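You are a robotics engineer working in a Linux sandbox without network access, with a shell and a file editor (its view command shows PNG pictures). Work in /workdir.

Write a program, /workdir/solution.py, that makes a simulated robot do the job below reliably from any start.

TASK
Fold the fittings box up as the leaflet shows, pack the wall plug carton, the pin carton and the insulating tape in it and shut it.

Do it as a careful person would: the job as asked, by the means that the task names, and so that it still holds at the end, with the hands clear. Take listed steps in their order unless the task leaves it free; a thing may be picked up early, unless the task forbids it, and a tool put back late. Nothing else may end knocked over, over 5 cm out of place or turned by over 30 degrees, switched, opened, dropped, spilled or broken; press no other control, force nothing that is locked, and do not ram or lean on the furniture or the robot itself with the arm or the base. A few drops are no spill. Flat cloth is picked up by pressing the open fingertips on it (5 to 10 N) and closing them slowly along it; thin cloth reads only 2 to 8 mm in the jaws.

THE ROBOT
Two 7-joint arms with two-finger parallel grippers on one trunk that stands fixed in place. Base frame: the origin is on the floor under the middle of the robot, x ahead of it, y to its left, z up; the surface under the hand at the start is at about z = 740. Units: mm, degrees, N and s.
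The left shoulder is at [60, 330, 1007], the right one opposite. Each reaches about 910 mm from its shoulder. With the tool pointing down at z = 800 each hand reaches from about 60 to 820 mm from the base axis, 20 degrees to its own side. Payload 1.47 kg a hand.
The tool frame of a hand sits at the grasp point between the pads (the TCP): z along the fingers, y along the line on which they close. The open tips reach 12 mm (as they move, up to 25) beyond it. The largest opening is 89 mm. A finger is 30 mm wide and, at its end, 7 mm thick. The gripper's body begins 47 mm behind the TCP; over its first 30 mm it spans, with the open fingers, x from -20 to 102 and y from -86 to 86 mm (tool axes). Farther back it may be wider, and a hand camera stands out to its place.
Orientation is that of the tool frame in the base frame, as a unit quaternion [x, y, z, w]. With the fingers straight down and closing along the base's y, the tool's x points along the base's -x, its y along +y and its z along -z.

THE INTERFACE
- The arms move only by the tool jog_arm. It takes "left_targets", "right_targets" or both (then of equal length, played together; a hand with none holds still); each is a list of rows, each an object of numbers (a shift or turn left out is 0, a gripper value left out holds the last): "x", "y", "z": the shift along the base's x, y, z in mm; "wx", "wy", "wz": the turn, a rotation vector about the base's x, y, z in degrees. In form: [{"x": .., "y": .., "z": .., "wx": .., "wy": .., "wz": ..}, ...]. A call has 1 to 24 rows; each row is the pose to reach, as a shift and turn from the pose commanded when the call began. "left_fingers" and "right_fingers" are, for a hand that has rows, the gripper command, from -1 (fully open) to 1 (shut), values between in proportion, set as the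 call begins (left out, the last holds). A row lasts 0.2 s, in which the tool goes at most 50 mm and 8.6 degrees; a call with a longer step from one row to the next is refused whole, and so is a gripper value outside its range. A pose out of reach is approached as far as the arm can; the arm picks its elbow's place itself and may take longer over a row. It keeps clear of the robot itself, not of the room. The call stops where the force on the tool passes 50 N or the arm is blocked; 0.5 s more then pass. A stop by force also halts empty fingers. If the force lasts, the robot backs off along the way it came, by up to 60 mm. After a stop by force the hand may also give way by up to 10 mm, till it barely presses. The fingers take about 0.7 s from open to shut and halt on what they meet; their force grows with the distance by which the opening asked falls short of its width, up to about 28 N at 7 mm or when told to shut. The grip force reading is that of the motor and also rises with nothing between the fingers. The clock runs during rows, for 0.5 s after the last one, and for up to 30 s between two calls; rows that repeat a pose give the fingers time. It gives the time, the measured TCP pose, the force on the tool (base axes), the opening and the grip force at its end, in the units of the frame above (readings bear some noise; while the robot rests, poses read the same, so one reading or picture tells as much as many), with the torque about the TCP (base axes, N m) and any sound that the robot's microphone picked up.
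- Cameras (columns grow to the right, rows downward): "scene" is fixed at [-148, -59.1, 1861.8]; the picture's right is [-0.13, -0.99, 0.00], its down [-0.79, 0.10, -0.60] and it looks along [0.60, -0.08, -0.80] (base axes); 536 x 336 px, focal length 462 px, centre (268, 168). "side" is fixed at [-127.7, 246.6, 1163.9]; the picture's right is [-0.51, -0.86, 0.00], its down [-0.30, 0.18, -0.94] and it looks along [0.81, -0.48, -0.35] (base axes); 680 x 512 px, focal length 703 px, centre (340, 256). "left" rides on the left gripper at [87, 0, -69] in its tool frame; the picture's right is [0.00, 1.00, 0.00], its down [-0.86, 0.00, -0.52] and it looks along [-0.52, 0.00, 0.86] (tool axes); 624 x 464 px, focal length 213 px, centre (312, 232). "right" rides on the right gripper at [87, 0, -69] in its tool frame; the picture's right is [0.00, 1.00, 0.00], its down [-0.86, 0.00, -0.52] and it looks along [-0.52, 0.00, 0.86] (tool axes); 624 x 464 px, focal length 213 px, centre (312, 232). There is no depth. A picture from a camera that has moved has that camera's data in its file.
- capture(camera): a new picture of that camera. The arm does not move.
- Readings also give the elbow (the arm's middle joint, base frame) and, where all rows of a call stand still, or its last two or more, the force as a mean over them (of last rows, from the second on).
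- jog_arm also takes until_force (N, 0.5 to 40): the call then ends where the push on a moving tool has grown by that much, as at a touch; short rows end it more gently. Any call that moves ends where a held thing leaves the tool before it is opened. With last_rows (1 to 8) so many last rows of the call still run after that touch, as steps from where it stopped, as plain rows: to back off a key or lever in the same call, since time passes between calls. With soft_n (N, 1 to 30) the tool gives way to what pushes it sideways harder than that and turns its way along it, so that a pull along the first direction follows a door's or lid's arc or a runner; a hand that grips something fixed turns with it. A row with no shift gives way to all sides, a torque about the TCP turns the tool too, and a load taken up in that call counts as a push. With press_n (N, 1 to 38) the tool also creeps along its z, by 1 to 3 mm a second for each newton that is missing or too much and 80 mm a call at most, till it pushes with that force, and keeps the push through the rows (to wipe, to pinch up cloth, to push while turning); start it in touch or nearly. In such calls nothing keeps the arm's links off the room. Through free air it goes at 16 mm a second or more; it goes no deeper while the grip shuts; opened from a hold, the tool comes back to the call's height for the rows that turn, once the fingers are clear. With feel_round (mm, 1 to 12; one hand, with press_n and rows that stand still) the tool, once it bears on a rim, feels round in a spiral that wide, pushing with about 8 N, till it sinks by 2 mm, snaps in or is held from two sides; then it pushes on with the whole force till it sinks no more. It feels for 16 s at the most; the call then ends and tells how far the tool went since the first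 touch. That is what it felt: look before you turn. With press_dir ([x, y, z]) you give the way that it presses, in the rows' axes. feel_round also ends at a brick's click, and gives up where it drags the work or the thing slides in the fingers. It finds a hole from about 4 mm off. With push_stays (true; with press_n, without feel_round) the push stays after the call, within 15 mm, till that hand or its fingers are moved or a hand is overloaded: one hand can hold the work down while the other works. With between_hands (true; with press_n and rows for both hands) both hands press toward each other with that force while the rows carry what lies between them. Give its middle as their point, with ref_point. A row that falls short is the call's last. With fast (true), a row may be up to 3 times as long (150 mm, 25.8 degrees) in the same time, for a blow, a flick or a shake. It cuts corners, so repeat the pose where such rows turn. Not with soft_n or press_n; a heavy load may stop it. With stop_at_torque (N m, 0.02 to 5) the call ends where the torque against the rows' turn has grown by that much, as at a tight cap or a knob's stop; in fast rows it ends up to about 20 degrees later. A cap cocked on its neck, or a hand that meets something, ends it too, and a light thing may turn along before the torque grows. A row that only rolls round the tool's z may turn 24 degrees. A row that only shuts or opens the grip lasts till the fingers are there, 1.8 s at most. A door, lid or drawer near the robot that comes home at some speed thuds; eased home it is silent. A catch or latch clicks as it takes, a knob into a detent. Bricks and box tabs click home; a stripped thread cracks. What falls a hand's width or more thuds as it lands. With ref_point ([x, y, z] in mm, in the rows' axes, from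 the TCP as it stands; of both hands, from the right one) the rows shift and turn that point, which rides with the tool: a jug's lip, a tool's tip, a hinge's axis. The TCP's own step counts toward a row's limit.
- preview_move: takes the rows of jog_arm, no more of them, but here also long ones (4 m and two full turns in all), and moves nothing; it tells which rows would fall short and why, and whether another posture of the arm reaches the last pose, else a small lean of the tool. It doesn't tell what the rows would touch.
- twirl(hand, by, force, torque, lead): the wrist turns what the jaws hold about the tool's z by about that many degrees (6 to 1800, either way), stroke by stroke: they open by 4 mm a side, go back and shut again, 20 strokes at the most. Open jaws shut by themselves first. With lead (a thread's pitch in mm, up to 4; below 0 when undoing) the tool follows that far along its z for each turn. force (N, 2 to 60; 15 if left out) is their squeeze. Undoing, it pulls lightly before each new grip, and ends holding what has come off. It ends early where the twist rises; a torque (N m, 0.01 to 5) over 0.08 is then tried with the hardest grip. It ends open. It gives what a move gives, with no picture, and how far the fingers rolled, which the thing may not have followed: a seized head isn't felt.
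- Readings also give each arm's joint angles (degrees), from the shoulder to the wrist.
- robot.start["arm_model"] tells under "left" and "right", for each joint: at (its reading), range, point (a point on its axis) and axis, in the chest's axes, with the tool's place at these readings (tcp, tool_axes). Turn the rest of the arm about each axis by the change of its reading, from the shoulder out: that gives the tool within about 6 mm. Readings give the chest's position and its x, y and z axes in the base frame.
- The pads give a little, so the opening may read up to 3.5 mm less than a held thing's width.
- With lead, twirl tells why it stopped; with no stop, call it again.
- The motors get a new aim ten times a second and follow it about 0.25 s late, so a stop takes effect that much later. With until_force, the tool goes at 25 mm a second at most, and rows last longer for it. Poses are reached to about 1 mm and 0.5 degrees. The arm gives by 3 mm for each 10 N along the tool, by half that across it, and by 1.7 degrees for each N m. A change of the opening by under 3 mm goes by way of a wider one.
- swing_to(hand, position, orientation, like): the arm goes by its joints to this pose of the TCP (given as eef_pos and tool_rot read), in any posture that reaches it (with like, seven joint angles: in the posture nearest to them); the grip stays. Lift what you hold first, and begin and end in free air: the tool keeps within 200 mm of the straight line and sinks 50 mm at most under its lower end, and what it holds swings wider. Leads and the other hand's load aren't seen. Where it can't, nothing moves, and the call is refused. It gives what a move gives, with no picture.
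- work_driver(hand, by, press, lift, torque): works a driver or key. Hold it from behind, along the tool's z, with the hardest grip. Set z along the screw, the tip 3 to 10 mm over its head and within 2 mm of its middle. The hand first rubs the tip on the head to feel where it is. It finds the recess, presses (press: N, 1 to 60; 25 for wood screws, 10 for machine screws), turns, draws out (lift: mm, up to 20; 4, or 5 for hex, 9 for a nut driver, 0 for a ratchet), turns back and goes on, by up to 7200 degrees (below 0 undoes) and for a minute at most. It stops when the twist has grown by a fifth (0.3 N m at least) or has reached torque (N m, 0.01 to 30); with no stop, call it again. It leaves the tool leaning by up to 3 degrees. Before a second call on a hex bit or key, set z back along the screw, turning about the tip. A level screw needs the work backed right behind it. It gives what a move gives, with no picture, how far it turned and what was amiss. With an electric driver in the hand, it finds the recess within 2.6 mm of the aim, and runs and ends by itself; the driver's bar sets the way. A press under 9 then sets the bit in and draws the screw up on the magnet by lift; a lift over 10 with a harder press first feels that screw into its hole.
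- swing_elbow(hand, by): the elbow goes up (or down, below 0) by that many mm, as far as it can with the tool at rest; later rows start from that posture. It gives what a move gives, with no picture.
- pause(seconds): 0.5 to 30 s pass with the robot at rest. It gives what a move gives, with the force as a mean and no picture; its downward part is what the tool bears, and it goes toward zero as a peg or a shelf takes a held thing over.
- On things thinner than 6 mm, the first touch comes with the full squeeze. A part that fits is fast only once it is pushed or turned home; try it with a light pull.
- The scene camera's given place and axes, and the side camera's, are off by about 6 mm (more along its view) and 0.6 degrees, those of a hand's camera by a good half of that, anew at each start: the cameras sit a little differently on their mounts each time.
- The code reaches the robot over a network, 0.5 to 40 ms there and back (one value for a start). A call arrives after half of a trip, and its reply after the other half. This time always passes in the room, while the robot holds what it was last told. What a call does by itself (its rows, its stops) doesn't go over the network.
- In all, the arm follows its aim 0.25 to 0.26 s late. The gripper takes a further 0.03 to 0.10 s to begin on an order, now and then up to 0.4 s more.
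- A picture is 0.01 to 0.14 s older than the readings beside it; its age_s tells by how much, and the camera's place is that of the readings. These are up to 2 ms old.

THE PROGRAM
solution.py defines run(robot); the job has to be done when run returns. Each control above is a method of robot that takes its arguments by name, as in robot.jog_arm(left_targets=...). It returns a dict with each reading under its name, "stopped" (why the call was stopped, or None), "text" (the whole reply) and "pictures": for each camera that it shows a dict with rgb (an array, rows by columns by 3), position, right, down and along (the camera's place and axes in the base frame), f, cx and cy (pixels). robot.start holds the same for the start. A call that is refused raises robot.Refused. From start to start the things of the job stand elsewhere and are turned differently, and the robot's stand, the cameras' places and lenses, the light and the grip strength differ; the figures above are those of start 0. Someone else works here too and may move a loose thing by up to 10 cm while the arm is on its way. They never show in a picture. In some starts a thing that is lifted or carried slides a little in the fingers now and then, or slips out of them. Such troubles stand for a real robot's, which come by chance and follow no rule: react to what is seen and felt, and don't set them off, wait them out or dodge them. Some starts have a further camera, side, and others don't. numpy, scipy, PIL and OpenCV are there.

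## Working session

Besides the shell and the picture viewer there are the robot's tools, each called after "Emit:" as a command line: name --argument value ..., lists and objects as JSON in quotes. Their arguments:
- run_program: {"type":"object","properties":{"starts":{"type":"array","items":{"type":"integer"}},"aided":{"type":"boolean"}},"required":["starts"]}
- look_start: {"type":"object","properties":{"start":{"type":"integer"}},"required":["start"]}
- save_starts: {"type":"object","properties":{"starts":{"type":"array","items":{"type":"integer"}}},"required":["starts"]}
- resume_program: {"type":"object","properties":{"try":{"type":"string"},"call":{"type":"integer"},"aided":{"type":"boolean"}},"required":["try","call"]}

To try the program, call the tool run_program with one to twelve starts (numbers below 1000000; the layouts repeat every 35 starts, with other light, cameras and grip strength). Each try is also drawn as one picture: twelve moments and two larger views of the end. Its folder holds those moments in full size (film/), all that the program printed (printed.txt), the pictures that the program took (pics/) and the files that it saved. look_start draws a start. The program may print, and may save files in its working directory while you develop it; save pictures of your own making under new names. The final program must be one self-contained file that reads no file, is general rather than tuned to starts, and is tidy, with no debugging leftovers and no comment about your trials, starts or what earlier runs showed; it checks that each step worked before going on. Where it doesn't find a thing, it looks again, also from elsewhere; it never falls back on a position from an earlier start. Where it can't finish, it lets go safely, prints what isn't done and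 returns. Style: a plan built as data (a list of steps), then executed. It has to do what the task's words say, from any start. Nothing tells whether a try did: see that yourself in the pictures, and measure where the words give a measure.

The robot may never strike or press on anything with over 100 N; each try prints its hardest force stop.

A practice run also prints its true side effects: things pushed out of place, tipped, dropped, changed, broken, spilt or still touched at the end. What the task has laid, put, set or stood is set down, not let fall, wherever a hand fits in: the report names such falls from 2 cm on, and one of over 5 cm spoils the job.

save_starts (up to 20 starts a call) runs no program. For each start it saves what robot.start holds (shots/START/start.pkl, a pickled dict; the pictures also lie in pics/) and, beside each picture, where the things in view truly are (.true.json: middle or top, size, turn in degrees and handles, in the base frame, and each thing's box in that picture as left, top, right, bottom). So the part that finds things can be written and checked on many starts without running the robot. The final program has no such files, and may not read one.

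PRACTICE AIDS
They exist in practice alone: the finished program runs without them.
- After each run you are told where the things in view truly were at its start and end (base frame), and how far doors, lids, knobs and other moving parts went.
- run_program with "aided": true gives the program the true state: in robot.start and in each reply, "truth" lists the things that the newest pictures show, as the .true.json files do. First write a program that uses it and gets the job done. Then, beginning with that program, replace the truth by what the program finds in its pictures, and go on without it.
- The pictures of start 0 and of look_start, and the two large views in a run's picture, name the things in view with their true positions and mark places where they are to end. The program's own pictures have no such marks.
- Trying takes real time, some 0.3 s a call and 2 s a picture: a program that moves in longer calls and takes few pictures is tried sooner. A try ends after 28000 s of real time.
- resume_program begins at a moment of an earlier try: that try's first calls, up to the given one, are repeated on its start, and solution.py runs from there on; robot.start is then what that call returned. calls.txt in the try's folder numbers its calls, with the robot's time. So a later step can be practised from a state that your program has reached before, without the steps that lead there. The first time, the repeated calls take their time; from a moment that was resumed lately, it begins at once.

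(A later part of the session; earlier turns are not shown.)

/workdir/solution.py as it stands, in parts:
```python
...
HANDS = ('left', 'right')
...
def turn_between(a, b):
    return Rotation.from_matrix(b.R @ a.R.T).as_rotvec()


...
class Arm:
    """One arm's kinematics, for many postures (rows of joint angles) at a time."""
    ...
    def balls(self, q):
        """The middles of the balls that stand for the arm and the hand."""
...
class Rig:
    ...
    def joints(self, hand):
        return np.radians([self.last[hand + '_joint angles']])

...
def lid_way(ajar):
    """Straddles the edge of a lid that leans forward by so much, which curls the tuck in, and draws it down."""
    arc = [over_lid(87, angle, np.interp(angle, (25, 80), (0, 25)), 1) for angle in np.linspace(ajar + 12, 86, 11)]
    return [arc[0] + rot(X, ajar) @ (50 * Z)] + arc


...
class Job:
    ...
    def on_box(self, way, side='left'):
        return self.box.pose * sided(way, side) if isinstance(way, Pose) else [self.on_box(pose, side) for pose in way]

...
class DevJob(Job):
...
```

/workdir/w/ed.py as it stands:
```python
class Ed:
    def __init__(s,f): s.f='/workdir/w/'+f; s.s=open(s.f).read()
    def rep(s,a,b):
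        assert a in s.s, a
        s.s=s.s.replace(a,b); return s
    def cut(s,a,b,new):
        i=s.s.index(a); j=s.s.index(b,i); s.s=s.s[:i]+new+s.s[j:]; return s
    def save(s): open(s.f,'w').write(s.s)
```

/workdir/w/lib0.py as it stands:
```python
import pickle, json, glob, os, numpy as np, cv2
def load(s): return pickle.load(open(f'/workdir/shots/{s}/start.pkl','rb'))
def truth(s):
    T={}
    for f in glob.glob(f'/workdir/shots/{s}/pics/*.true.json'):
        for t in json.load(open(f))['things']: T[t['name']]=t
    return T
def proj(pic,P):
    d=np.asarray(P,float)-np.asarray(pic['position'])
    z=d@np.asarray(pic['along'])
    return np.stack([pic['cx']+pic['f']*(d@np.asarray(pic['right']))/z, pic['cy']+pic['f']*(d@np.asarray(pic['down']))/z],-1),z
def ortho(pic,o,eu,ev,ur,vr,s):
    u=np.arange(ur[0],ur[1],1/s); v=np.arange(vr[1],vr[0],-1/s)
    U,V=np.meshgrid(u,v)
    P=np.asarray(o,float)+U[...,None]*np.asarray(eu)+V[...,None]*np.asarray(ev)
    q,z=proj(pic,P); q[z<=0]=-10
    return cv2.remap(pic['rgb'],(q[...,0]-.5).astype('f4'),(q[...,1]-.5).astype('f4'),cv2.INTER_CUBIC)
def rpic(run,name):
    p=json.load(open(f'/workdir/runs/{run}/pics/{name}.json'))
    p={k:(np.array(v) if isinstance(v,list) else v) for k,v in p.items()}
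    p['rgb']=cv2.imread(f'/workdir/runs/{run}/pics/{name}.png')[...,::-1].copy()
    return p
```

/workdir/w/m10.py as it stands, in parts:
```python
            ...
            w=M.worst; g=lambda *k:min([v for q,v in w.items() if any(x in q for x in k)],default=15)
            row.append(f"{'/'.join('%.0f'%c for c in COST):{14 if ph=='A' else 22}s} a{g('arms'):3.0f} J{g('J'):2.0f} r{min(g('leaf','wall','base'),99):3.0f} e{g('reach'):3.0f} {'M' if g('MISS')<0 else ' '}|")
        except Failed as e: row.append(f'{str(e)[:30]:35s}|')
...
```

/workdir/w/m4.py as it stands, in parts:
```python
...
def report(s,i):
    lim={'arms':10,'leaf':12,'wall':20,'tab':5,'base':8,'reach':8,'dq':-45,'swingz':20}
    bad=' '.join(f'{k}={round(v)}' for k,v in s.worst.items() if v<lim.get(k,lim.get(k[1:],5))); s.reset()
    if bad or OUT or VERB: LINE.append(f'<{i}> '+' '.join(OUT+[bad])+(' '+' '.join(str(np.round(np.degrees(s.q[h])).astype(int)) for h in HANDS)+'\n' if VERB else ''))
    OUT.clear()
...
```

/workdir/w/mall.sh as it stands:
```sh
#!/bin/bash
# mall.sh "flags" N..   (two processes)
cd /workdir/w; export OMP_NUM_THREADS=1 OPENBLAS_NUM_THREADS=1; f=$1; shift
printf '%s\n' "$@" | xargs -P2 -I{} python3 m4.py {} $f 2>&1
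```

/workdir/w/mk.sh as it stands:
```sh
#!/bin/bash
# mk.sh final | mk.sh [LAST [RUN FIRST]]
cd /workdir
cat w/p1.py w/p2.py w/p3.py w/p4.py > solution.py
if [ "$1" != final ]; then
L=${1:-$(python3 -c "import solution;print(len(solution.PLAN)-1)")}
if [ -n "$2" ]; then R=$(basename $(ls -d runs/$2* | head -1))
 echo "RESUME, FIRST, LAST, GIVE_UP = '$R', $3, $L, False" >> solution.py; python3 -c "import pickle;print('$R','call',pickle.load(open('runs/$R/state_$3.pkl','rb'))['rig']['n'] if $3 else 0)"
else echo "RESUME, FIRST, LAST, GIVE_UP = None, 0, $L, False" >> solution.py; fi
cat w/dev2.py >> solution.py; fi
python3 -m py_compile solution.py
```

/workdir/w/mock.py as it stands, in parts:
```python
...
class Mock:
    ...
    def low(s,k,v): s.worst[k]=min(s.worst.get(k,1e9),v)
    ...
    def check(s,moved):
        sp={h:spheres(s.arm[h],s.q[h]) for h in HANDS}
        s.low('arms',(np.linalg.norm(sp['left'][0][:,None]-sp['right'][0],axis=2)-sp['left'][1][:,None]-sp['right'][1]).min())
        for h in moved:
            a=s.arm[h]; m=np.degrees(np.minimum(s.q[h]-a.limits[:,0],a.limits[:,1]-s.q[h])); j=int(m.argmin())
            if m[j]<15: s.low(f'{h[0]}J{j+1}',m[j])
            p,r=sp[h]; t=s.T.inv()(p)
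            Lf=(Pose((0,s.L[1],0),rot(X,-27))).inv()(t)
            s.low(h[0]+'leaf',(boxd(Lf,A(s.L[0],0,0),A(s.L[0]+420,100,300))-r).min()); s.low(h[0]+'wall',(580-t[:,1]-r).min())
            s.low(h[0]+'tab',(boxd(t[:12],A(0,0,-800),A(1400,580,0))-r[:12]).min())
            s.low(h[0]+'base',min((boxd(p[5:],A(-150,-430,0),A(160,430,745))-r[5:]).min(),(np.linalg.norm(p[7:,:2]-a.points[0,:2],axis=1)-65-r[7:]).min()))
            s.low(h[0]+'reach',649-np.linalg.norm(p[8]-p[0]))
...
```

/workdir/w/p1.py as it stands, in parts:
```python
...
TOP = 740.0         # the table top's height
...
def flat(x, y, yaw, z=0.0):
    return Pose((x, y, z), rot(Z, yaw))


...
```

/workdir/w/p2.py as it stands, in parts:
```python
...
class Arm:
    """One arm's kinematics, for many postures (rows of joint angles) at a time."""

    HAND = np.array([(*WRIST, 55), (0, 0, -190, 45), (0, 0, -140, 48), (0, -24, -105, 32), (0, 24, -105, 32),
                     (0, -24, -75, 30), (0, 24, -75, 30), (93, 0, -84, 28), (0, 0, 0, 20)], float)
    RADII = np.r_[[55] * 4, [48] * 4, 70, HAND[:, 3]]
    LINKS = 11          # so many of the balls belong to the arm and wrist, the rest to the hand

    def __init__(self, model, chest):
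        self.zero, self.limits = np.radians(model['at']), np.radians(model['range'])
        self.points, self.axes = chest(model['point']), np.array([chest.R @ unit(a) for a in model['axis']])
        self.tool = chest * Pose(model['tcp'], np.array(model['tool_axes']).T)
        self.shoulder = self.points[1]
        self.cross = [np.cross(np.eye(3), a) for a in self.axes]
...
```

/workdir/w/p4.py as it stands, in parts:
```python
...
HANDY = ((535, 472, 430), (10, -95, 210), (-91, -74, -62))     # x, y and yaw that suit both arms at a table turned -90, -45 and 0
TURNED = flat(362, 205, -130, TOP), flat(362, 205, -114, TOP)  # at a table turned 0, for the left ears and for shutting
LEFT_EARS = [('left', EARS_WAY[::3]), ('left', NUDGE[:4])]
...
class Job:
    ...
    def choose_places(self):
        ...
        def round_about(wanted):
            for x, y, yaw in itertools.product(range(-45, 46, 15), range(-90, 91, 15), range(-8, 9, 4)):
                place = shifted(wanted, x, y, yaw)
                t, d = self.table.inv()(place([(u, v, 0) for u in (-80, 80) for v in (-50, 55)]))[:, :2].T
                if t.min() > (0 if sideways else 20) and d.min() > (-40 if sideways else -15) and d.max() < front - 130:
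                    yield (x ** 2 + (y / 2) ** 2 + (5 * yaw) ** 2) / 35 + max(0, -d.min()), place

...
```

Emit:
run_program --starts '[13,48,99,101]' --aided true

```text
start 13: the program ran to its end; ended at 586 s after 330 calls; force stops 0; side effects: fit box lid is still touched; fit box flap is still touched; picture: runs/060_start13/film.png
truly, at the start (base frame, mm): fittings box middle [556.0, 262.0, 741.0], turned 5.0 degrees; wall plug carton middle [333.0, 290.0, 750.0], turned 35.0 degrees; fittings box inside top [556.0, 266.0, 742.0], turned 5.0 degrees; pin carton middle [873.0, 481.0, 748.0], turned -61.0 degrees; insulating tape middle [311.0, 379.0, 748.0], turned 33.0 degrees; fittings box left front ear middle [464.0, 181.0, 741.0], turned to -0.0 degrees (shut 90.0, open 0.0); fittings box front wall middle [563.0, 188.0, 741.0], turned to -0.0 degrees (shut 90.0, open 0.0); fittings box left lid wing middle [452.0, 402.0, 741.0], turned to 0.0 degrees (shut 90.0, open 0.0); fittings box left outer wall middle [450.0, 253.0, 741.0], turned to -0.0 degrees (shut 90.0, open 0.0); fittings box left wall top middle [421.0, 250.0, 741.0], turned to -0.0 degrees (shut 90.0, open 0.0); box leaflet middle [608.0, 608.0, 873.0], turned -1.0 degrees; fittings box left inner wall middle [394.0, 248.0, 741.0], turned to -0.0 degrees (shut 90.0, open 0.0); fittings box tuck flap middle [537.0, 479.0, 741.0], turned to -0.0 degrees (shut 90.0, open 0.0); fittings box lid middle [543.0, 409.0, 741.0], turned to -0.0 degrees (shut 90.0, open 0.0); fittings box left back ear middle [451.0, 326.0, 741.0], turned to 0.0 degrees (shut 90.0, open 0.0); fittings box back wall middle [550.0, 336.0, 741.0], turned to -0.0 degrees (shut 90.0, open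 0.0)
truly, at the end (base frame, mm): fittings box middle [368.0, 236.0, 741.0], turned -116.0 degrees; wall plug carton middle [382.0, 262.0, 751.0], turned 155.0 degrees; fittings box inside top [372.0, 234.0, 742.0], turned -116.0 degrees; pin carton middle [354.0, 209.0, 750.0], turned -26.0 degrees; insulating tape middle [385.0, 252.0, 768.0], turned 51.0 degrees; fittings box tuck flap middle [341.0, 249.0, 828.0], turned to 120.5 degrees (shut 90.0, open 0.0); fittings box back wall middle [411.0, 215.0, 767.0], turned to 91.5 degrees (shut 90.0, open 0.0); fittings box lid middle [377.0, 231.0, 822.0], turned to 51.2 degrees (shut 90.0, open 0.0); fittings box left back ear middle [427.0, 294.0, 765.0], turned to 89.4 degrees (shut 90.0, open 0.0); fittings box front wall middle [323.0, 257.0, 767.0], turned to 87.1 degrees (shut 90.0, open 0.0); fittings box right lid wing middle [335.0, 173.0, 807.0], turned to 96.2 degrees (shut 90.0, open 0.0); fittings box left lid wing middle [397.0, 301.0, 807.0], turned to 93.6 degrees (shut 90.0, open 0.0); fittings box left inner wall middle [401.0, 304.0, 767.0], turned to 83.8 degrees (shut 90.0, open 0.0); fittings box left wall top middle [403.0, 306.0, 793.0], turned to 95.4 degrees (shut 90.0, open 0.0); fittings box right wall top middle [334.0, 165.0, 793.0], turned to 92.8 degrees (shut 90.0, open 0.0); fittings box left outer wall middle [404.0, 308.0, 767.0], turned to 89.5 degrees (shut 90.0, open 0.0)
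truly, parts that move: fittings box left front ear turns from 90 (shut) to 0 (open) degrees: -0 at the start, -0 to 164.3 on the way, 89.4 at the end; fittings box front wall turns from 90 (shut) to 0 (open) degrees: -0 at the start, -1.3 to 90 on the way, 87.1 at the end; fittings box left lid wing turns from 90 (shut) to 0 (open) degrees: 0 at the start, -0.7 to 162 on the way, 93.6 at the end; fittings box left outer wall turns from 90 (shut) to 0 (open) degrees: -0 at the start, -0 to 90.6 on the way, 89.5 at the end; fittings box left wall top turns from 90 (shut) to 0 (open) degrees: -0 at the start, -0 to 102.8 on the way, 95.4 at the end; fittings box left inner wall turns from 90 (shut) to 0 (open) degrees: -0 at the start, -0 to 107.6 on the way, 83.8 at the end; fittings box tuck flap turns from 90 (shut) to 0 (open) degrees: -0 at the start, -0 to 120.5 on the way, 120.5 at the end; fittings box lid turns from 90 (shut) to 0 (open) degrees: -0 at the start, -10.8 to 51.3 on the way, 51.2 at the end
FAILED 21 shut the lid [330]: the right arm fell short

start 48: the program ran to its end; ended at 585 s after 329 calls; force stops 0; side effects: fit box lid is still touched; fit box flap is still touched; picture: runs/060_start48/film.png
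truly, at the start (base frame, mm): fittings box middle [556.0, 262.0, 741.0], turned 5.0 degrees; wall plug carton middle [333.0, 290.0, 750.0], turned 35.0 degrees; fittings box inside top [556.0, 266.0, 742.0], turned 5.0 degrees; pin carton middle [873.0, 481.0, 748.0], turned -61.0 degrees; insulating tape middle [311.0, 380.0, 748.0], turned 34.0 degrees; fittings box left front ear middle [464.0, 181.0, 741.0], turned to -0.0 degrees (shut 90.0, open 0.0); fittings box left lid wing middle [452.0, 403.0, 741.0], turned to 0.0 degrees (shut 90.0, open 0.0); fittings box left back ear middle [451.0, 326.0, 741.0], turned to 0.0 degrees (shut 90.0, open 0.0); fittings box left inner wall middle [394.0, 248.0, 741.0], turned to -0.0 degrees (shut 90.0, open 0.0); fittings box front wall middle [563.0, 188.0, 741.0], turned to -0.0 degrees (shut 90.0, open 0.0); fittings box left wall top middle [421.0, 250.0, 741.0], turned to -0.0 degrees (shut 90.0, open 0.0); fittings box left outer wall middle [449.0, 253.0, 741.0], turned to -0.0 degrees (shut 90.0, open 0.0); fittings box lid middle [543.0, 409.0, 741.0], turned to -0.0 degrees (shut 90.0, open 0.0); fittings box tuck flap middle [537.0, 479.0, 741.0], turned to -0.0 degrees (shut 90.0, open 0.0); fittings box back wall middle [550.0, 336.0, 741.0], turned to -0.0 degrees (shut 90.0, open 0.0); fittings box right front ear middle [661.0, 198.0, 741.0], turned to -0.0 degrees (shut 90.0, open 0.0)
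truly, at the end (base frame, mm): fittings box middle [373.0, 229.0, 741.0], turned -112.0 degrees; wall plug carton middle [384.0, 257.0, 751.0], turned 157.0 degrees; fittings box inside top [377.0, 227.0, 742.0], turned -112.0 degrees; pin carton middle [360.0, 200.0, 750.0], turned -23.0 degrees; insulating tape middle [390.0, 246.0, 768.0], turned 7.0 degrees; fittings box tuck flap middle [343.0, 242.0, 824.0], turned to 117.8 degrees (shut 90.0, open 0.0); fittings box back wall middle [418.0, 211.0, 767.0], turned to 91.5 degrees (shut 90.0, open 0.0); fittings box lid middle [381.0, 226.0, 820.0], turned to 53.8 degrees (shut 90.0, open 0.0); fittings box left back ear middle [429.0, 291.0, 765.0], turned to 89.4 degrees (shut 90.0, open 0.0); fittings box front wall middle [327.0, 248.0, 767.0], turned to 86.8 degrees (shut 90.0, open 0.0); fittings box left lid wing middle [397.0, 296.0, 805.0], turned to 93.8 degrees (shut 90.0, open 0.0); fittings box right lid wing middle [343.0, 165.0, 805.0], turned to 94.2 degrees (shut 90.0, open 0.0); fittings box left wall top middle [404.0, 302.0, 793.0], turned to 95.3 degrees (shut 90.0, open 0.0); fittings box left inner wall middle [402.0, 299.0, 767.0], turned to 83.9 degrees (shut 90.0, open 0.0); fittings box left outer wall middle [404.0, 304.0, 767.0], turned to 89.5 degrees (shut 90.0, open 0.0); fittings box right wall top middle [343.0, 156.0, 793.0], turned to 89.5 degrees (shut 90.0, open 0.0)
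truly, parts that move: fittings box left front ear turns from 90 (shut) to 0 (open) degrees: -0 at the start, -0 to 163.3 on the way, 89.4 at the end; fittings box left lid wing turns from 90 (shut) to 0 (open) degrees: 0 at the start, -1.1 to 162.2 on the way, 93.8 at the end; fittings box left back ear turns from 90 (shut) to 0 (open) degrees: 0 at the start, 0 to 161.7 on the way, 89.4 at the end; fittings box left inner wall turns from 90 (shut) to 0 (open) degrees: -0 at the start, -0 to 108.4 on the way, 83.9 at the end; fittings box front wall turns from 90 (shut) to 0 (open) degrees: -0 at the start, -1.2 to 89.9 on the way, 86.8 at the end; fittings box left wall top turns from 90 (shut) to 0 (open) degrees: -0 at the start, -0 to 102.3 on the way, 95.3 at the end; fittings box left outer wall turns from 90 (shut) to 0 (open) degrees: -0 at the start, -0 to 90.7 on the way, 89.5 at the end; fittings box lid turns from 90 (shut) to 0 (open) degrees: -0 at the start, -10.1 to 53.9 on the way, 53.8 at the end
FAILED 21 shut the lid [329]: the right arm fell short

start 99: the program ran to its end; ended at 550 s after 322 calls; force stops 0; side effects: none; picture: runs/060_start99/film.png
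truly, at the start (base frame, mm): fittings box middle [494.0, -88.0, 741.0], turned -71.0 degrees; wall plug carton middle [442.0, 77.0, 751.0], turned -105.0 degrees; fittings box inside top [497.0, -86.0, 742.0], turned -71.0 degrees; pin carton middle [875.0, -199.0, 748.0], turned 18.0 degrees; insulating tape middle [553.0, 135.0, 748.0], turned -97.0 degrees; fittings box right inner wall middle [547.0, -242.0, 741.0], turned to -0.0 degrees (shut 90.0, open 0.0); fittings box right wall top middle [538.0, -216.0, 741.0], turned to -0.0 degrees (shut 90.0, open 0.0); fittings box right back ear middle [595.0, -158.0, 741.0], turned to 0.0 degrees (shut 90.0, open 0.0); fittings box right outer wall middle [528.0, -189.0, 741.0], turned to -0.0 degrees (shut 90.0, open 0.0); fittings box right lid wing middle [664.0, -126.0, 741.0], turned to 0.0 degrees (shut 90.0, open 0.0); fittings box right front ear middle [457.0, -205.0, 741.0], turned to -0.0 degrees (shut 90.0, open 0.0); fittings box left inner wall middle [440.0, 66.0, 741.0], turned to -0.0 degrees (shut 90.0, open 0.0); fittings box back wall middle [564.0, -63.0, 741.0], turned to -0.0 degrees (shut 90.0, open 0.0); fittings box left wall top middle [449.0, 40.0, 741.0], turned to -0.0 degrees (shut 90.0, open 0.0); fittings box lid middle [633.0, -39.0, 741.0], turned to -0.0 degrees (shut 90.0, open 0.0); fittings box front wall middle [423.0, -112.0, 741.0], turned to 0.0 degrees (shut 90.0, open 0.0)
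truly, at the end (base frame, mm): fittings box middle [487.0, -64.0, 741.0], turned -68.0 degrees; wall plug carton middle [469.0, -39.0, 751.0], turned -157.0 degrees; fittings box inside top [491.0, -63.0, 742.0], turned -68.0 degrees; pin carton middle [490.0, -97.0, 750.0], turned 21.0 degrees; insulating tape middle [480.0, -45.0, 768.0], turned -84.0 degrees; fittings box right wall top middle [517.0, -137.0, 793.0], turned to 93.9 degrees (shut 90.0, open 0.0); fittings box right front ear middle [490.0, -148.0, 766.0], turned to 89.4 degrees (shut 90.0, open 0.0); fittings box right outer wall middle [518.0, -139.0, 767.0], turned to 89.5 degrees (shut 90.0, open 0.0); fittings box right lid wing middle [513.0, -130.0, 772.0], turned to 94.7 degrees (shut 90.0, open 0.0); fittings box right inner wall middle [516.0, -134.0, 767.0], turned to 85.3 degrees (shut 90.0, open 0.0); fittings box right back ear middle [542.0, -127.0, 765.0], turned to 89.4 degrees (shut 90.0, open 0.0); fittings box front wall middle [441.0, -83.0, 767.0], turned to 86.6 degrees (shut 90.0, open 0.0); fittings box tuck flap middle [444.0, -82.0, 766.0], turned to 88.5 degrees (shut 90.0, open 0.0); fittings box lid middle [487.0, -64.0, 791.0], turned to 91.0 degrees (shut 90.0, open 0.0)
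truly, parts that move: fittings box right inner wall turns from 90 (shut) to 0 (open) degrees: -0 at the start, -0 to 107.4 on the way, 85.3 at the end; fittings box right wall top turns from 90 (shut) to 0 (open) degrees: -0 at the start, -0 to 103.2 on the way, 93.9 at the end; fittings box right back ear turns from 90 (shut) to 0 (open) degrees: 0 at the start, -0.3 to 172 on the way, 89.4 at the end; fittings box right outer wall turns from 90 (shut) to 0 (open) degrees: -0 at the start, -2 to 90.7 on the way, 89.5 at the end; fittings box right lid wing turns from 90 (shut) to 0 (open) degrees: 0 at the start, 0 to 164.1 on the way, 94.7 at the end; fittings box right front ear turns from 90 (shut) to 0 (open) degrees: -0 at the start, -0 to 158.9 on the way, 89.4 at the end; fittings box left inner wall turns from 90 (shut) to 0 (open) degrees: -0 at the start, -0 to 107.8 on the way, 85.7 at the end; fittings box back wall turns from 90 (shut) to 0 (open) degrees: -0 at the start, -0 to 141.2 on the way, 91.5 at the end
END BW=92? FW=87 LLG=97? L=91 RLG=95 TF=88 | [-1 -3  1] 0 tilt 0

start 101: the program ran to its end; ended at 546 s after 308 calls; force stops 0; side effects: none; picture: runs/060_start101/film.png
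truly, at the start (base frame, mm): fittings box middle [603.0, -82.0, 741.0], turned -10.0 degrees; wall plug carton middle [604.0, 256.0, 749.0], turned -70.0 degrees; fittings box inside top [604.0, -78.0, 742.0], turned -10.0 degrees; pin carton middle [816.0, -307.0, 748.0], turned 113.0 degrees; insulating tape middle [515.0, 186.0, 748.0], turned -5.0 degrees; fittings box left inner wall middle [442.0, -55.0, 741.0], turned to -0.0 degrees (shut 90.0, open 0.0); fittings box left lid wing middle [538.0, 80.0, 741.0], turned to 0.0 degrees (shut 90.0, open 0.0); fittings box left wall top middle [470.0, -59.0, 741.0], turned to -0.0 degrees (shut 90.0, open 0.0); fittings box left front ear middle [493.0, -137.0, 741.0], turned to -0.0 degrees (shut 90.0, open 0.0); fittings box left outer wall middle [497.0, -64.0, 741.0], turned to -0.0 degrees (shut 90.0, open 0.0); fittings box left back ear middle [518.0, 6.0, 741.0], turned to 0.0 degrees (shut 90.0, open 0.0); fittings box tuck flap middle [640.0, 133.0, 741.0], turned to -0.0 degrees (shut 90.0, open 0.0); fittings box lid middle [628.0, 63.0, 741.0], turned to -0.0 degrees (shut 90.0, open 0.0); fittings box front wall middle [590.0, -155.0, 741.0], turned to 0.0 degrees (shut 90.0, open 0.0); fittings box back wall middle [616.0, -9.0, 741.0], turned to -0.0 degrees (shut 90.0, open 0.0)
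truly, at the end (base frame, mm): fittings box middle [511.0, -15.0, 741.0], turned -74.0 degrees; wall plug carton middle [504.0, 14.0, 751.0], turned -163.0 degrees; fittings box inside top [515.0, -14.0, 742.0], turned -74.0 degrees; pin carton middle [516.0, -46.0, 750.0], turned -164.0 degrees; insulating tape middle [509.0, 7.0, 768.0], turned -44.0 degrees; fittings box right wall top middle [533.0, -90.0, 793.0], turned to 93.5 degrees (shut 90.0, open 0.0); fittings box right front ear middle [506.0, -98.0, 766.0], turned to 89.4 degrees (shut 90.0, open 0.0); fittings box left wall top middle [489.0, 61.0, 793.0], turned to 95.0 degrees (shut 90.0, open 0.0); fittings box right outer wall middle [534.0, -93.0, 767.0], turned to 89.5 degrees (shut 90.0, open 0.0); fittings box right inner wall middle [533.0, -88.0, 767.0], turned to 85.7 degrees (shut 90.0, open 0.0); fittings box right lid wing middle [531.0, -83.0, 772.0], turned to 95.2 degrees (shut 90.0, open 0.0); fittings box left outer wall middle [488.0, 63.0, 767.0], turned to 89.5 degrees (shut 90.0, open 0.0); fittings box left front ear middle [461.0, 52.0, 766.0], turned to 89.4 degrees (shut 90.0, open 0.0)
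truly, parts that move: fittings box left inner wall turns from 90 (shut) to 0 (open) degrees: -0 at the start, -0 to 107.4 on the way, 84.2 at the end; fittings box left lid wing turns from 90 (shut) to 0 (open) degrees: 0 at the start, -0.5 to 163.9 on the way, 94.7 at the end; fittings box left wall top turns from 90 (shut) to 0 (open) degrees: -0 at the start, -0 to 102.8 on the way, 95 at the end; fittings box left front ear turns from 90 (shut) to 0 (open) degrees: -0 at the start, -0 to 166.6 on the way, 89.4 at the end; fittings box left outer wall turns from 90 (shut) to 0 (open) degrees: -0 at the start, -0.3 to 90.6 on the way, 89.5 at the end; fittings box left back ear turns from 90 (shut) to 0 (open) degrees: 0 at the start, 0 to 159.6 on the way, 89.4 at the end; fittings box tuck flap turns from 90 (shut) to 0 (open) degrees: -0 at the start, -0 to 117 on the way, 88.5 at the end; fittings box lid turns from 90 (shut) to 0 (open) degrees: -0 at the start, -8.8 to 91 on the way, 91 at the end
END BW=92? FW=87? LLG=95? L=91? RLG=95 TF=88? | [-1  1  1] -0 tilt 0
```

```bash
cd /workdir; cat w/an.py; python3 w/an.py 060 | cut -c1-240; grep -v "see \[" runs/060_start13/log.txt | tail -12 | cut -c1-240; tail -6 runs/060_start13/full.txt | cut -c1-300; tail -3 runs/060_start48/full.txt | cut -c1-300
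```

```text
# anomalies in run logs: an.py RUN
import sys,glob,re
for d in sorted(sum((glob.glob(f'/workdir/runs/{r}*') for r in sys.argv[1:]),[])):
    step=''; out=[]
    for l in open(d+'/log.txt'):
        l=re.sub(r'\s+',' ',l.strip())
        if l.startswith('=='): step=l.split()[1]; continue
        m=re.match(r'see \[(\d+)\] found (\S+) moved \[ ?(\S+) (\S+?) ?\] (\S+)(.*)',l)
        if m:
            n,f,x,y,a,rest=m.groups(); e=re.search(r'\| \[ ?(\S+) (\S+) \S+\] (\S+)',rest); err=e and (max(abs(float(e[1])),abs(float(e[2])))>4 or abs(float(e[3]))>2)
            if float(f)<.55 or err or step not in('3','10') and (max(abs(float(x)),abs(float(y)))>7.5 or abs(float(a))>3): out.append(f'<{step}> see[{n}] f{f} mv {x},{y},{a}'+(f' ERR {e[1]},{e[2]},{e[3]}' if err else ''))
            if step=='6':
                b=re.search(r'bw (\d+)',rest)
                if not 69<int(b[1])<80: out.append(f'<6> bw {b[1]}')
        elif l.startswith('folded'):
            w=l.split()
            if 'False' in l or float(w[-3])-float(w[-2])<1.5: out.append(f'<{step}> '+l)
        elif l.startswith(('take','set_down')):
            e=re.search(r'(True|False).*\[ ?(\S+) (\S+?) ?\] (\S+) z(\d+) t(\d+)',l)
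            if 'False' in l or e and (max(abs(float(e[2])),abs(float(e[3])))>4.5 or abs(float(e[4]))>5 or int(e[6])>3): out.append(f'<{step}> '+l)
        elif l.startswith('fullest'): out.append(l.split()[1])
        elif l.startswith('shift'):
            w=l.split()
            if max(abs(float(w[4])),abs(float(w[6])),abs(float(w[8])))>3 or int(w[10])>4: out.append(f'<{step}> '+l)
        elif 'left the tool' in l:
            if step!='3': out.append(f'<{step}> '+l[:7]+'left-tool '+' '.join(l.split()[-2:]))
        elif l.startswith('posture'):
            if int(l.split()[-1])>140: out.append(f'<{step}> P'+l.split()[1][0]+l.split()[-1])
        elif l.startswith(('offsets','W ','END')) or 'heard: click' in l: pass
        else: out.append(f'<{step}> '+l[:150])
    print(d.split('/')[-1]+':',' | '.join(out))
060_start101: 1998
060_start13: <9> Pl155 | <16> shift [245] pin seen 4 true -1 dz 0 tilt 0 | <19> Pr165 | <21> FAILED the right arm fell short [-41 56 45 100 5 86 134] [ 36 61 62 73 -72 89 -144] BW=92 FW=87 LLG=94 L=51 RLG=96 TF=120 | [-1 -1 1] -0 tilt 0
060_start48: <9> Pl147 | <19> Pr167 | <21> FAILED the right arm fell short [-38 52 39 101 12 85 130] [ 34 60 62 76 -73 86 -147] BW=92 FW=87 LLG=94 L=54 RLG=94 TF=118 | [2 2 1] 0 tilt 0
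060_start99: <11> [148] force right [-7.9 -2.5 21.5] | <17> shift [253] insu seen 2 true -4 dz -2 tilt 0 | 2247
   shift [267] insu seen 0 true -1 dz 0 tilt 0
   take [267] left tilt 10 45 [345. 305.] True 50.5 insu [-0.6  0.7] 0 z9 t0
   shift [270] insu seen 2 true -1 dz 0 tilt 0
   set_down [275] [110. 114.] True insu [-1.   0.5] 0 z28 t0
== 18 fold the right wing in [279] t=490 real=561 BW=87 FW=88 | [-1  0  1] -0 tilt 0
   folded right wing True 7.6 0.7 95
== 19 fold the left wing in [298] t=520 real=595 BW=87? FW=88? RLG=96 | [1 1 1] 0 tilt 0
   posture right [  22.   45.   61.   67.  -38.   88. -170.] cost 165
   folded left wing True 6.4 1.0 95
== 20 fold the tuck [314] t=549 real=629 BW=87 FW=88? LLG=94 L=3 RLG=96 | [0 1 1] 1 tilt 0
== 21 shut the lid [325] t=576 real=667 BW=87 FW=88? LLG=94 RLG=96 TF=61 | [-1 -1  1] -0 tilt 0
FAILED the right arm fell short [-41  56  45 100   5  86 134] [  36   61   62   73  -72   89 -144] BW=92 FW=87 LLG=94 L=51 RLG=96 TF=120 | [-1 -1  1] -0 tilt 0
325 jog_arm 576 BW=87 FW=88? LLG=94 RLG=96 TF=61 | [-1 -1  1] -0 tilt 0 l: [444. 220. 786.] F[-0.  1.  0.] w0.1 [-41  56  45 100   5  86 134] r: [316. 216. 982.] F[ 0. -0.  0.] w20.0 [  44   17   41  118  -97   66 -126]
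326 swing_to 578 BW=87 FW=88? LLG=94 RLG=96 TF=61 | [-1 -1  1] -0 tilt 0 l: [444. 220. 786.] F[-1. -1. -0.] w0.1 [-41  56  45 100   5  86 134] r: [415. 213. 992.] F[0. 1. 0.] w20.0 [  24   58   77   56  -57   97 -166]
327 jog_arm 579 BW=87 FW=88? LLG=94 RLG=96 TF=61 | [-1 -1  1] -0 tilt 0 l: [443. 220. 786.] F[ 0. -0.  0.] w0.1 [-41  56  45 100   5  86 134] r: [415. 213. 992.] F[0. 0. 0.] w36.1 [  24   58   77   56  -57   97 -166]
328 jog_arm 580 BW=87 FW=88? LLG=94 RLG=96 TF=61 | [-1 -1  1] -0 tilt 0 l: [444. 220. 786.] F[-0. -0.  1.] w0.1 [-41  56  45 100   5  86 134] r: [416. 214. 950.] F[-0.  0. -0.] w36.1 [  22   60   75   62  -57   93 -164]
329 jog_arm 585 BW=92 FW=87 LLG=94 L=51 RLG=96 TF=120 | [-1 -1  1] -0 tilt 0 l: [443. 220. 786.] F[ 0. -0. -0.] w0.1 [-41  56  45 100   5  86 134] r: [345. 246. 843.] F[-0.  1.  1.] w36.8 [  36   61   62   73  -72   89 -144]
330 pause 586 BW=92 FW=87 LLG=94 L=51 RLG=96 TF=120 | [-1 -1  1] -0 tilt 0 l: [444. 220. 786.] F[ 0. -0.  0.] w0.1 [-41  56  45 100   5  86 134] r: [345. 246. 844.] F[-0.  0.  2.] w36.8 [  36   61   62   73  -72   89 -144]
327 jog_arm 583 BW=92 FW=87 LLG=94 L=54 RLG=94 TF=118 | [2 2 1] 0 tilt 0 l: [449. 221. 787.] F[ 1. -0. -0.] w0.0 [-38  52  39 101  12  85 130] r: [348. 241. 842.] F[-1. -0.  2.] w36.8 [  34   60   62   76  -73   86 -147]
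328 jog_arm 583 BW=92 FW=87 LLG=94 L=54 RLG=94 TF=118 | [2 2 1] 0 tilt 0 l: [449. 221. 787.] F[-0.  1. -1.] w0.0 [-38  52  39 101  12  85 130] r: [348. 241. 842.] F[-1.  0.  2.] w36.8 [  34   60   62   76  -73   86 -147]
329 pause 585 BW=92 FW=87 LLG=94 L=54 RLG=94 TF=118 | [2 2 1] 0 tilt 0 l: [449. 221. 787.] F[-0. -0. -0.] w0.0 [-38  52  39 101  12  85 130] r: [348. 241. 842.] F[-1. -0.  2.] w36.8 [  34   60   62   76  -73   86 -147]
```

View /workdir/runs/060_start13/film.png

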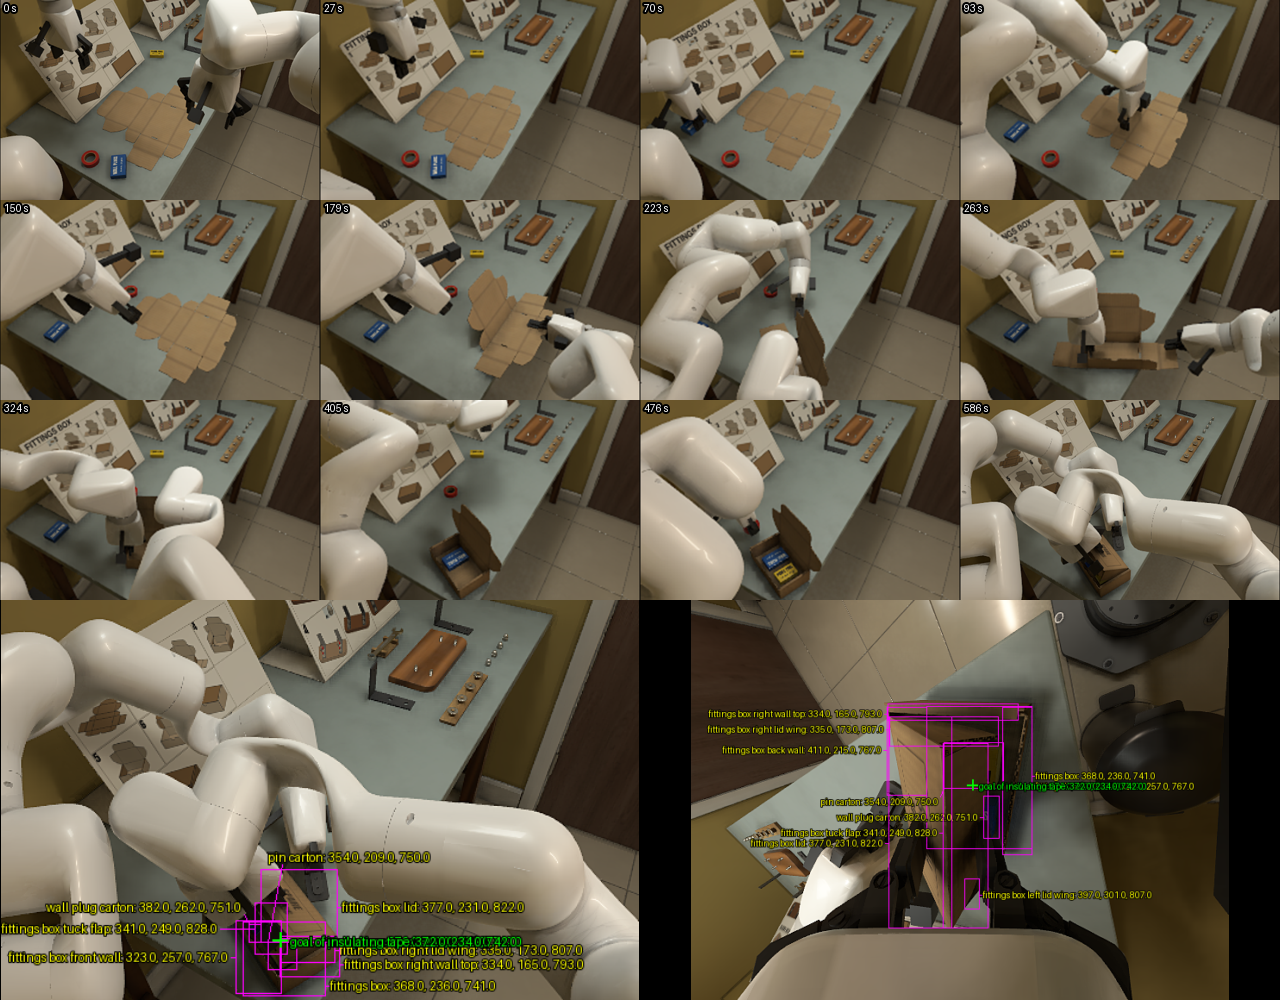

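```bash
cd /workdir; w/mk.sh 22 060_start13 21; cat >> solution.py <<'E'
_sl=DevJob.shut_lid
def shut_lid(self):
    try: _sl(self)
    except Failed:
        g=self.rig; way=self.on_box(lid_way(0)[6:]); a=g.aimed['right']
        rows=[dict(zip(('x','y','z','wx','wy','wz'),map(float,np.r_[p.p-a.p,np.degrees(turn_between(a,p))]))) for p in way]
        print(g.robot.preview_move(right_targets=rows)['text'][:900])
        l,r=[(g.arm[h].balls(g.joints(h))[0]) for h in HANDS]; D=np.linalg.norm(l[:,None]-r,axis=2)-Arm.RADII[:,None]-Arm.RADII
        print('gap',D.min().round(),np.unravel_index(D.argmin(),D.shape)); raise
DevJob.shut_lid=shut_lid
E
```

```text
060_start13 call 325
```

Emit:
resume_program --try "060_start13" --call 325 --aided true

```text
start 13: the program ran to its end; ended at 586 s after 6 calls; force stops 0; side effects: fit box lid is still touched; fit box flap is still touched; picture: runs/061_start13/film.png
truly, at the start (base frame, mm): fittings box middle [556.0, 262.0, 741.0], turned 5.0 degrees; wall plug carton middle [333.0, 290.0, 750.0], turned 35.0 degrees; fittings box inside top [556.0, 266.0, 742.0], turned 5.0 degrees; pin carton middle [873.0, 481.0, 748.0], turned -61.0 degrees; insulating tape middle [311.0, 379.0, 748.0], turned 33.0 degrees; fittings box left front ear middle [464.0, 181.0, 741.0], turned to -0.0 degrees (shut 90.0, open 0.0); fittings box front wall middle [563.0, 188.0, 741.0], turned to -0.0 degrees (shut 90.0, open 0.0); fittings box left lid wing middle [452.0, 402.0, 741.0], turned to 0.0 degrees (shut 90.0, open 0.0); fittings box left outer wall middle [450.0, 253.0, 741.0], turned to -0.0 degrees (shut 90.0, open 0.0); fittings box left wall top middle [421.0, 250.0, 741.0], turned to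 -0.0 degrees (shut 90.0, open 0.0); box leaflet middle [608.0, 608.0, 873.0], turned -1.0 degrees; fittings box left inner wall middle [394.0, 248.0, 741.0], turned to -0.0 degrees (shut 90.0, open 0.0); fittings box tuck flap middle [537.0, 479.0, 741.0], turned to -0.0 degrees (shut 90.0, open 0.0); fittings box lid middle [543.0, 409.0, 741.0], turned to -0.0 degrees (shut 90.0, open 0.0); fittings box left back ear middle [451.0, 326.0, 741.0], turned to 0.0 degrees (shut 90.0, open 0.0); fittings box back wall middle [550.0, 336.0, 741.0], turned to -0.0 degrees (shut 90.0, open 0.0)
truly, at the end (base frame, mm): fittings box middle [369.0, 235.0, 741.0], turned -116.0 degrees; wall plug carton middle [383.0, 261.0, 751.0], turned 155.0 degrees; fittings box inside top [372.0, 233.0, 742.0], turned -116.0 degrees; pin carton middle [355.0, 208.0, 750.0], turned -26.0 degrees; insulating tape middle [385.0, 251.0, 768.0], turned 51.0 degrees; fittings box tuck flap middle [341.0, 248.0, 827.0], turned to 119.2 degrees (shut 90.0, open 0.0); fittings box back wall middle [412.0, 214.0, 767.0], turned to 91.5 degrees (shut 90.0, open 0.0); fittings box lid middle [377.0, 230.0, 822.0], turned to 51.3 degrees (shut 90.0, open 0.0); fittings box left back ear middle [427.0, 293.0, 765.0], turned to 89.4 degrees (shut 90.0, open 0.0); fittings box front wall middle [324.0, 256.0, 767.0], turned to 87.1 degrees (shut 90.0, open 0.0); fittings box right lid wing middle [335.0, 173.0, 807.0], turned to 96.2 degrees (shut 90.0, open 0.0); fittings box left lid wing middle [397.0, 300.0, 807.0], turned to 93.6 degrees (shut 90.0, open 0.0); fittings box left inner wall middle [402.0, 303.0, 767.0], turned to 83.8 degrees (shut 90.0, open 0.0); fittings box left wall top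 middle [403.0, 305.0, 793.0], turned to 95.3 degrees (shut 90.0, open 0.0); fittings box left outer wall middle [404.0, 307.0, 767.0], turned to 89.5 degrees (shut 90.0, open 0.0); fittings box right wall top middle [334.0, 164.0, 793.0], turned to 92.8 degrees (shut 90.0, open 0.0)
truly, parts that move: fittings box left front ear turns from 90 (shut) to 0 (open) degrees: -0 at the start, -0 to 164.3 on the way, 89.4 at the end; fittings box front wall turns from 90 (shut) to 0 (open) degrees: -0 at the start, -1.3 to 90 on the way, 87.1 at the end; fittings box left lid wing turns from 90 (shut) to 0 (open) degrees: 0 at the start, -0.7 to 162 on the way, 93.6 at the end; fittings box left outer wall turns from 90 (shut) to 0 (open) degrees: -0 at the start, -0 to 90.6 on the way, 89.5 at the end; fittings box left wall top turns from 90 (shut) to 0 (open) degrees: -0 at the start, -0 to 102.8 on the way, 95.3 at the end; fittings box left inner wall turns from 90 (shut) to 0 (open) degrees: -0 at the start, -0 to 107.6 on the way, 83.8 at the end; fittings box tuck flap turns from 90 (shut) to 0 (open) degrees: -0 at the start, -0 to 119.2 on the way, 119.2 at the end; fittings box lid turns from 90 (shut) to 0 (open) degrees: -0 at the start, -10.8 to 51.5 on the way, 51.3 at the end
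right hand would fall short: row 5, 6 (row 5: the arm would meet the other arm; short by 4.0 mm and 1.0 degrees; no clear posture reaches the last pose from here; it does with the tool turned by [6.0, 14.0, 0.0] degrees about the base axes)
gap 40.0 (np.int64(2), np.int64(9))
FAILED 21 shut the lid [330]: the right arm fell short
```

```bash
cd /workdir/w; export OMP_NUM_THREADS=1; python3 - <<'E'
s=open('mock.py').read()
s=s.replace("""        for h in moved:
            a=s.arm[h]; m=""","""        D=np.linalg.norm(sp['left'][0][:,None]-sp['right'][0],axis=2)-sp['left'][1][:,None]-sp['right'][1]; s.low('upper',min(D[:4].min(),D[:,:4].min()))
        for h in moved:
            a=s.arm[h]; m=""")
open('mock.py','w').write(s)
s=open('m10.py').read()
s=s.replace(" J{g('J'):2.0f}"," u{g('upper'):3.0f} J{g('J'):2.0f}")
open('m10.py','w').write(s)
s=open('m4.py').read()
s=s.replace("lim={'arms':10,","lim={'upper':75,'arms':10,")
open('m4.py','w').write(s)
E
python3 m10.py 13 D 362 235 =-114; (python3 m10.py 13 D 370,385,400 195,205,215 =-102,-106 > cache/a.txt & python3 m10.py 13 D 370,385,400 195,205,215 =-110,-114 > cache/b.txt; wait); cat cache/a.txt cache/b.txt | sed 's/  */ /g'
```

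```text
-114 362 3/61/169/22/75/41/5/6  a 28 u 28 J 4 r 15 e 26  |
-102 370 4/8/230/31/107/49/5/14 a 41 u 77 J13 r-19 e 44 | 4/7/230/50/162/38/7/24 a 41 u 71 J15 r-22 e 37 | 4/8/241/78/229/19/9/29 a 41 u 65 J15 r-25 e 30 |
-102 385 4/6/160/31/105/37/5/22 a 41 u 74 J14 r -4 e 36 | 4/6/160/50/157/26/6/25 a 41 u 79 J15 r -7 e 29 | 4/6/168/78/228/16/8/28 a 41 u 74 J15 r-11 e 23 |
-102 400 4/6/113/32/101/14/5/22 a 41 u 77 J15 r 3 e 31 | 4/6/107/51/152/18/6/36 a 41 u 65 J15 r 7 e 20 | 4/5/113/77/228/15/7/29 a 41 u 82 J15 r -2 e 16 |
-106 370 4/21/158/14/44/53/5/6 a 41 u 57 J 3 r 24 e 45 | 4/21/163/25/74/53/5/6 a 41 u 48 J 3 r 25 e 38 | 4/20/174/43/118/54/5/6 a 41 u 45 J 2 r 16 e 31 |
-106 385 4/17/350/14/42/33/5/19 a 41 u 56 J12 r-22 e 40 | 4/19/231/26/70/45/5/22 a 41 u 49 J10 r-23 e 33 | 4/19/285/43/119/122/5/24 a 41 u 43 J 5 r-27 e 25 |
-106 400 4/10/150/14/40/36/5/22 a 41 u 58 J15 r -6 e 32 | 4/10/158/25/70/34/5/23 a 41 u 64 J14 r -7 e 25 | 4/11/169/43/108/18/5/38 a 41 u 55 J14 r-10 e 17 |
-110 370 4/27/132/8/25/33/5/6 a 41 u 53 J 5 r 26 e 47 | 4/27/140/10/31/34/5/6 a 41 u 47 J 4 r 29 e 40 | 4/30/152/18/50/46/5/6 a 41 u 41 J 4 r 23 e 35 |
-110 385 4/23/153/8/26/44/5/6 a 41 u 42 J 6 r 28 e 33 | 4/22/169/10/35/44/5/6 a 41 u 57 J 5 r 31 e 31 | 4/24/167/18/54/54/5/6 a 41 u 51 J 2 r 23 e 27 |
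-110 400 4/20/165/9/24/50/5/6 a 41 u 48 J 3 r 29 e 20 | 4/20/171/11/34/55/5/6 a 41 u 58 J 2 r 32 e 17 | the right arm fell short |
-114 370 4/53/131/7/28/26/5/6 a 41 u 49 J 4 r 20 e 32 | 3/56/141/7/30/25/5/6 a 41 u 48 J 4 r 29 e 29 | 4/58/154/8/33/24/5/6 a 41 u 43 J 5 r 29 e 26 |
-114 385 4/64/194/8/28/27/5/6 a 41 u 49 J 0 r 30 e 18 M| 4/67/153/8/30/27/6/6 a 41 u 52 J 6 r 30 e 15 | 4/58/165/9/33/36/5/6 a 41 u 46 J 6 r 30 e 12 |
-114 400 4/34/144/9/29/40/6/6 a 41 u 50 J 4 r 33 e 4 | 4/84/104/9/32/37/6/6 a 41 u 52 J 7 r 33 e 1 | the left arm finds no way to i |
```

```bash
cd /workdir/w; export OMP_NUM_THREADS=1; python3 - <<'E'
from ed import Ed
e=Ed('p4.py')
e.rep("flat(362, 205, -114, TOP)","flat(390, 205, -109, TOP)")
e.rep("/ 35 + max(0, -d.min()), place","/ 35 + max(0, -d.min() - 35 * sideways), place")
e.save()
e=Ed('p2.py')
e.rep("RADII = np.r_[[55] * 4,","RADII = np.r_[[78] * 4,")
e.save()
E
python3 m4.py 13 -n -v | cut -c1-220; python3 m10.py 13 D 380,390,400 200,210 =-108,-111 | sed 's/  */ /g'
```

```text
<0>  [ -8 -27  -5 132  -2  75 -11] [ -8 -27  -5 132  -2  75 -12]
 #13 E 362,205,-130 W 430,225,-62 C 390,205,-109 e300 [93, 65, 20] <1>  [ -8 -27  -5 132  -2  75 -11] [ -8 -27  -5 132  -2  75 -12]
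 <2> park/13s [wal l42 w44 69,146>465,225]  [-48  16  38 112  40  31 -78] [ -8 -27  -5 132  -2  75 -12]
 <3>  [  8   8   4 105  -1  67 102] [ -8 -27  -5 132  -2  75 -12]
 <4> park/9s [ins l25 w52 47,235>365,305]  [ -5  12   6 103 -29  61  88] [ -8 -27  -5 132  -2  75 -12]
 <5> lbase=-101 [ 16 -73   0 163   0  59   0] [ 65  86 -63  89 154 103 -32]
 <6>  [ 16 -73   0 163   0  59   0] [ 47  95 -66  66 148 115 -30]
 <7> lbase=-101 [-20  45  -2  53  28 125 125] [128  58 -69 112  72  48 155]
 <8>  [-15  37  -3  89  26  99 116] [128  58 -69 112  72  48 155]
 <9> Pl151[ 66 -43 -51 169 -91  56 -67]  [  92  -35  -94  152  -58   42 -104] [114  30 -83 112  49  70  75]
 <10>  [  92  -35  -94  152  -58   42 -104] [ 35  41 -18  87  64  78 144]
 <11> Pr83[ 59  55 -60  90  89 103 135] rJ7=3 [  92  -35  -94  152  -58   42 -104] [ 93  68 -74  79  65  80 172]
 <12> rJ7=3 [  55  -61  -51  156  -44   78 -116] [ 93  71 -72  80  68  76 171]
 <13> Pl137[  25  -98  -92  154  -48   74 -158] rJ7=4 [ 89 -73 -78 148 -71  82 -94] [ 93  71 -72  80  68  76 171]
 <14> Pr133[  73   39  -34   76   22   71 -170] rJ7=2 [  59  -86  -54  151  -56  103 -117] [112 -18 -56 133 -18  58 -94]
 <15> pack27l-1/14 [wal l10 w44 465,225>138,87]  [  90   32 -112  133   33   64  121] [ -8 -27  -5 132  -2  75 -12]
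 <16> pack300 park/12s [pin l55 w60 609,335>485,265] pack54l-1/46 [pin l10 w36 485,265>118,30] lreach=5 [  92   29 -113  133   31   63  123] [ -8 -27  -5 132  -2  75 -12]
 <17> pack9l-1/-3 [ins l10 w52 365,305>142,78]  [  89   33 -111  132   34   65  120] [ -8 -27  -5 132  -2  75 -12]
 <18>  [ 127   10 -140  121    7   66   55] [-12 -58  47 158 105  58 -91]
 <19> Pr167[  12   61   89   67  -63  100 -170] rJ7=5 [  -8   23  -29   97   45  114 -147] [   6   68   85   80  -68   89 -166]
 <20>  [-32  51  35  99  18  83 130] [  -4   42   90  130 -120   81 -134]
 <21> upper=61 rJ7=3 [-32  51  35  99  18  83 130] [  19   63   86   58  -64  101 -172]
 <22> rJ7=3 [ -8 -27  -5 132  -2  75 -11] [ -8 -27  -5 132  -2  75 -12]
 sim 427 cpu 61
-108 380 4/21/161/12/42/57/5/6 a 41 u 59 J 4 r 26 e 38 | 4/20/172/22/75/52/5/6 a 41 u 62 J 3 r 24 e 31 |
-108 390 4/20/167/12/42/61/5/6 a 41 u 59 J 2 r 26 e 33 | 4/19/273/22/75/103/6/19 a 41 u 64 J12 r-27 e 27 |
-108 400 4/19/235/12/41/108/5/15 a 41 u 67 J 8 r-17 e 27 | 4/19/223/22/68/96/5/25 a 41 u 58 J10 r-17 e 22 |
-111 380 4/31/142/8/31/37/6/6 a 41 u 62 J 4 r 30 e 33 | 4/30/152/10/47/50/5/6 a 41 u 57 J 4 r 30 e 30 |
-111 390 4/23/146/8/30/46/6/6 a 41 u 67 J 4 r 31 e 24 | 4/25/165/11/46/52/6/6 a 41 u 61 J 4 r 30 e 21 |
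-111 400 4/21/156/9/30/56/6/6 a 41 u 68 J 2 r 34 e 15 | 4/23/173/12/44/60/6/6 a 41 u 62 J 2 r 30 e 11 |
```

```bash
cd /workdir/w; sed -i 's/flat(390, 205, -109, TOP)/flat(388, 205, -112, TOP)/' p4.py; cd ..; w/mk.sh; cd w; (nice ./mall.sh "-n" $(seq 0 34) > cache/all.txt 2>&1 &)
```

```text
(no output)
```

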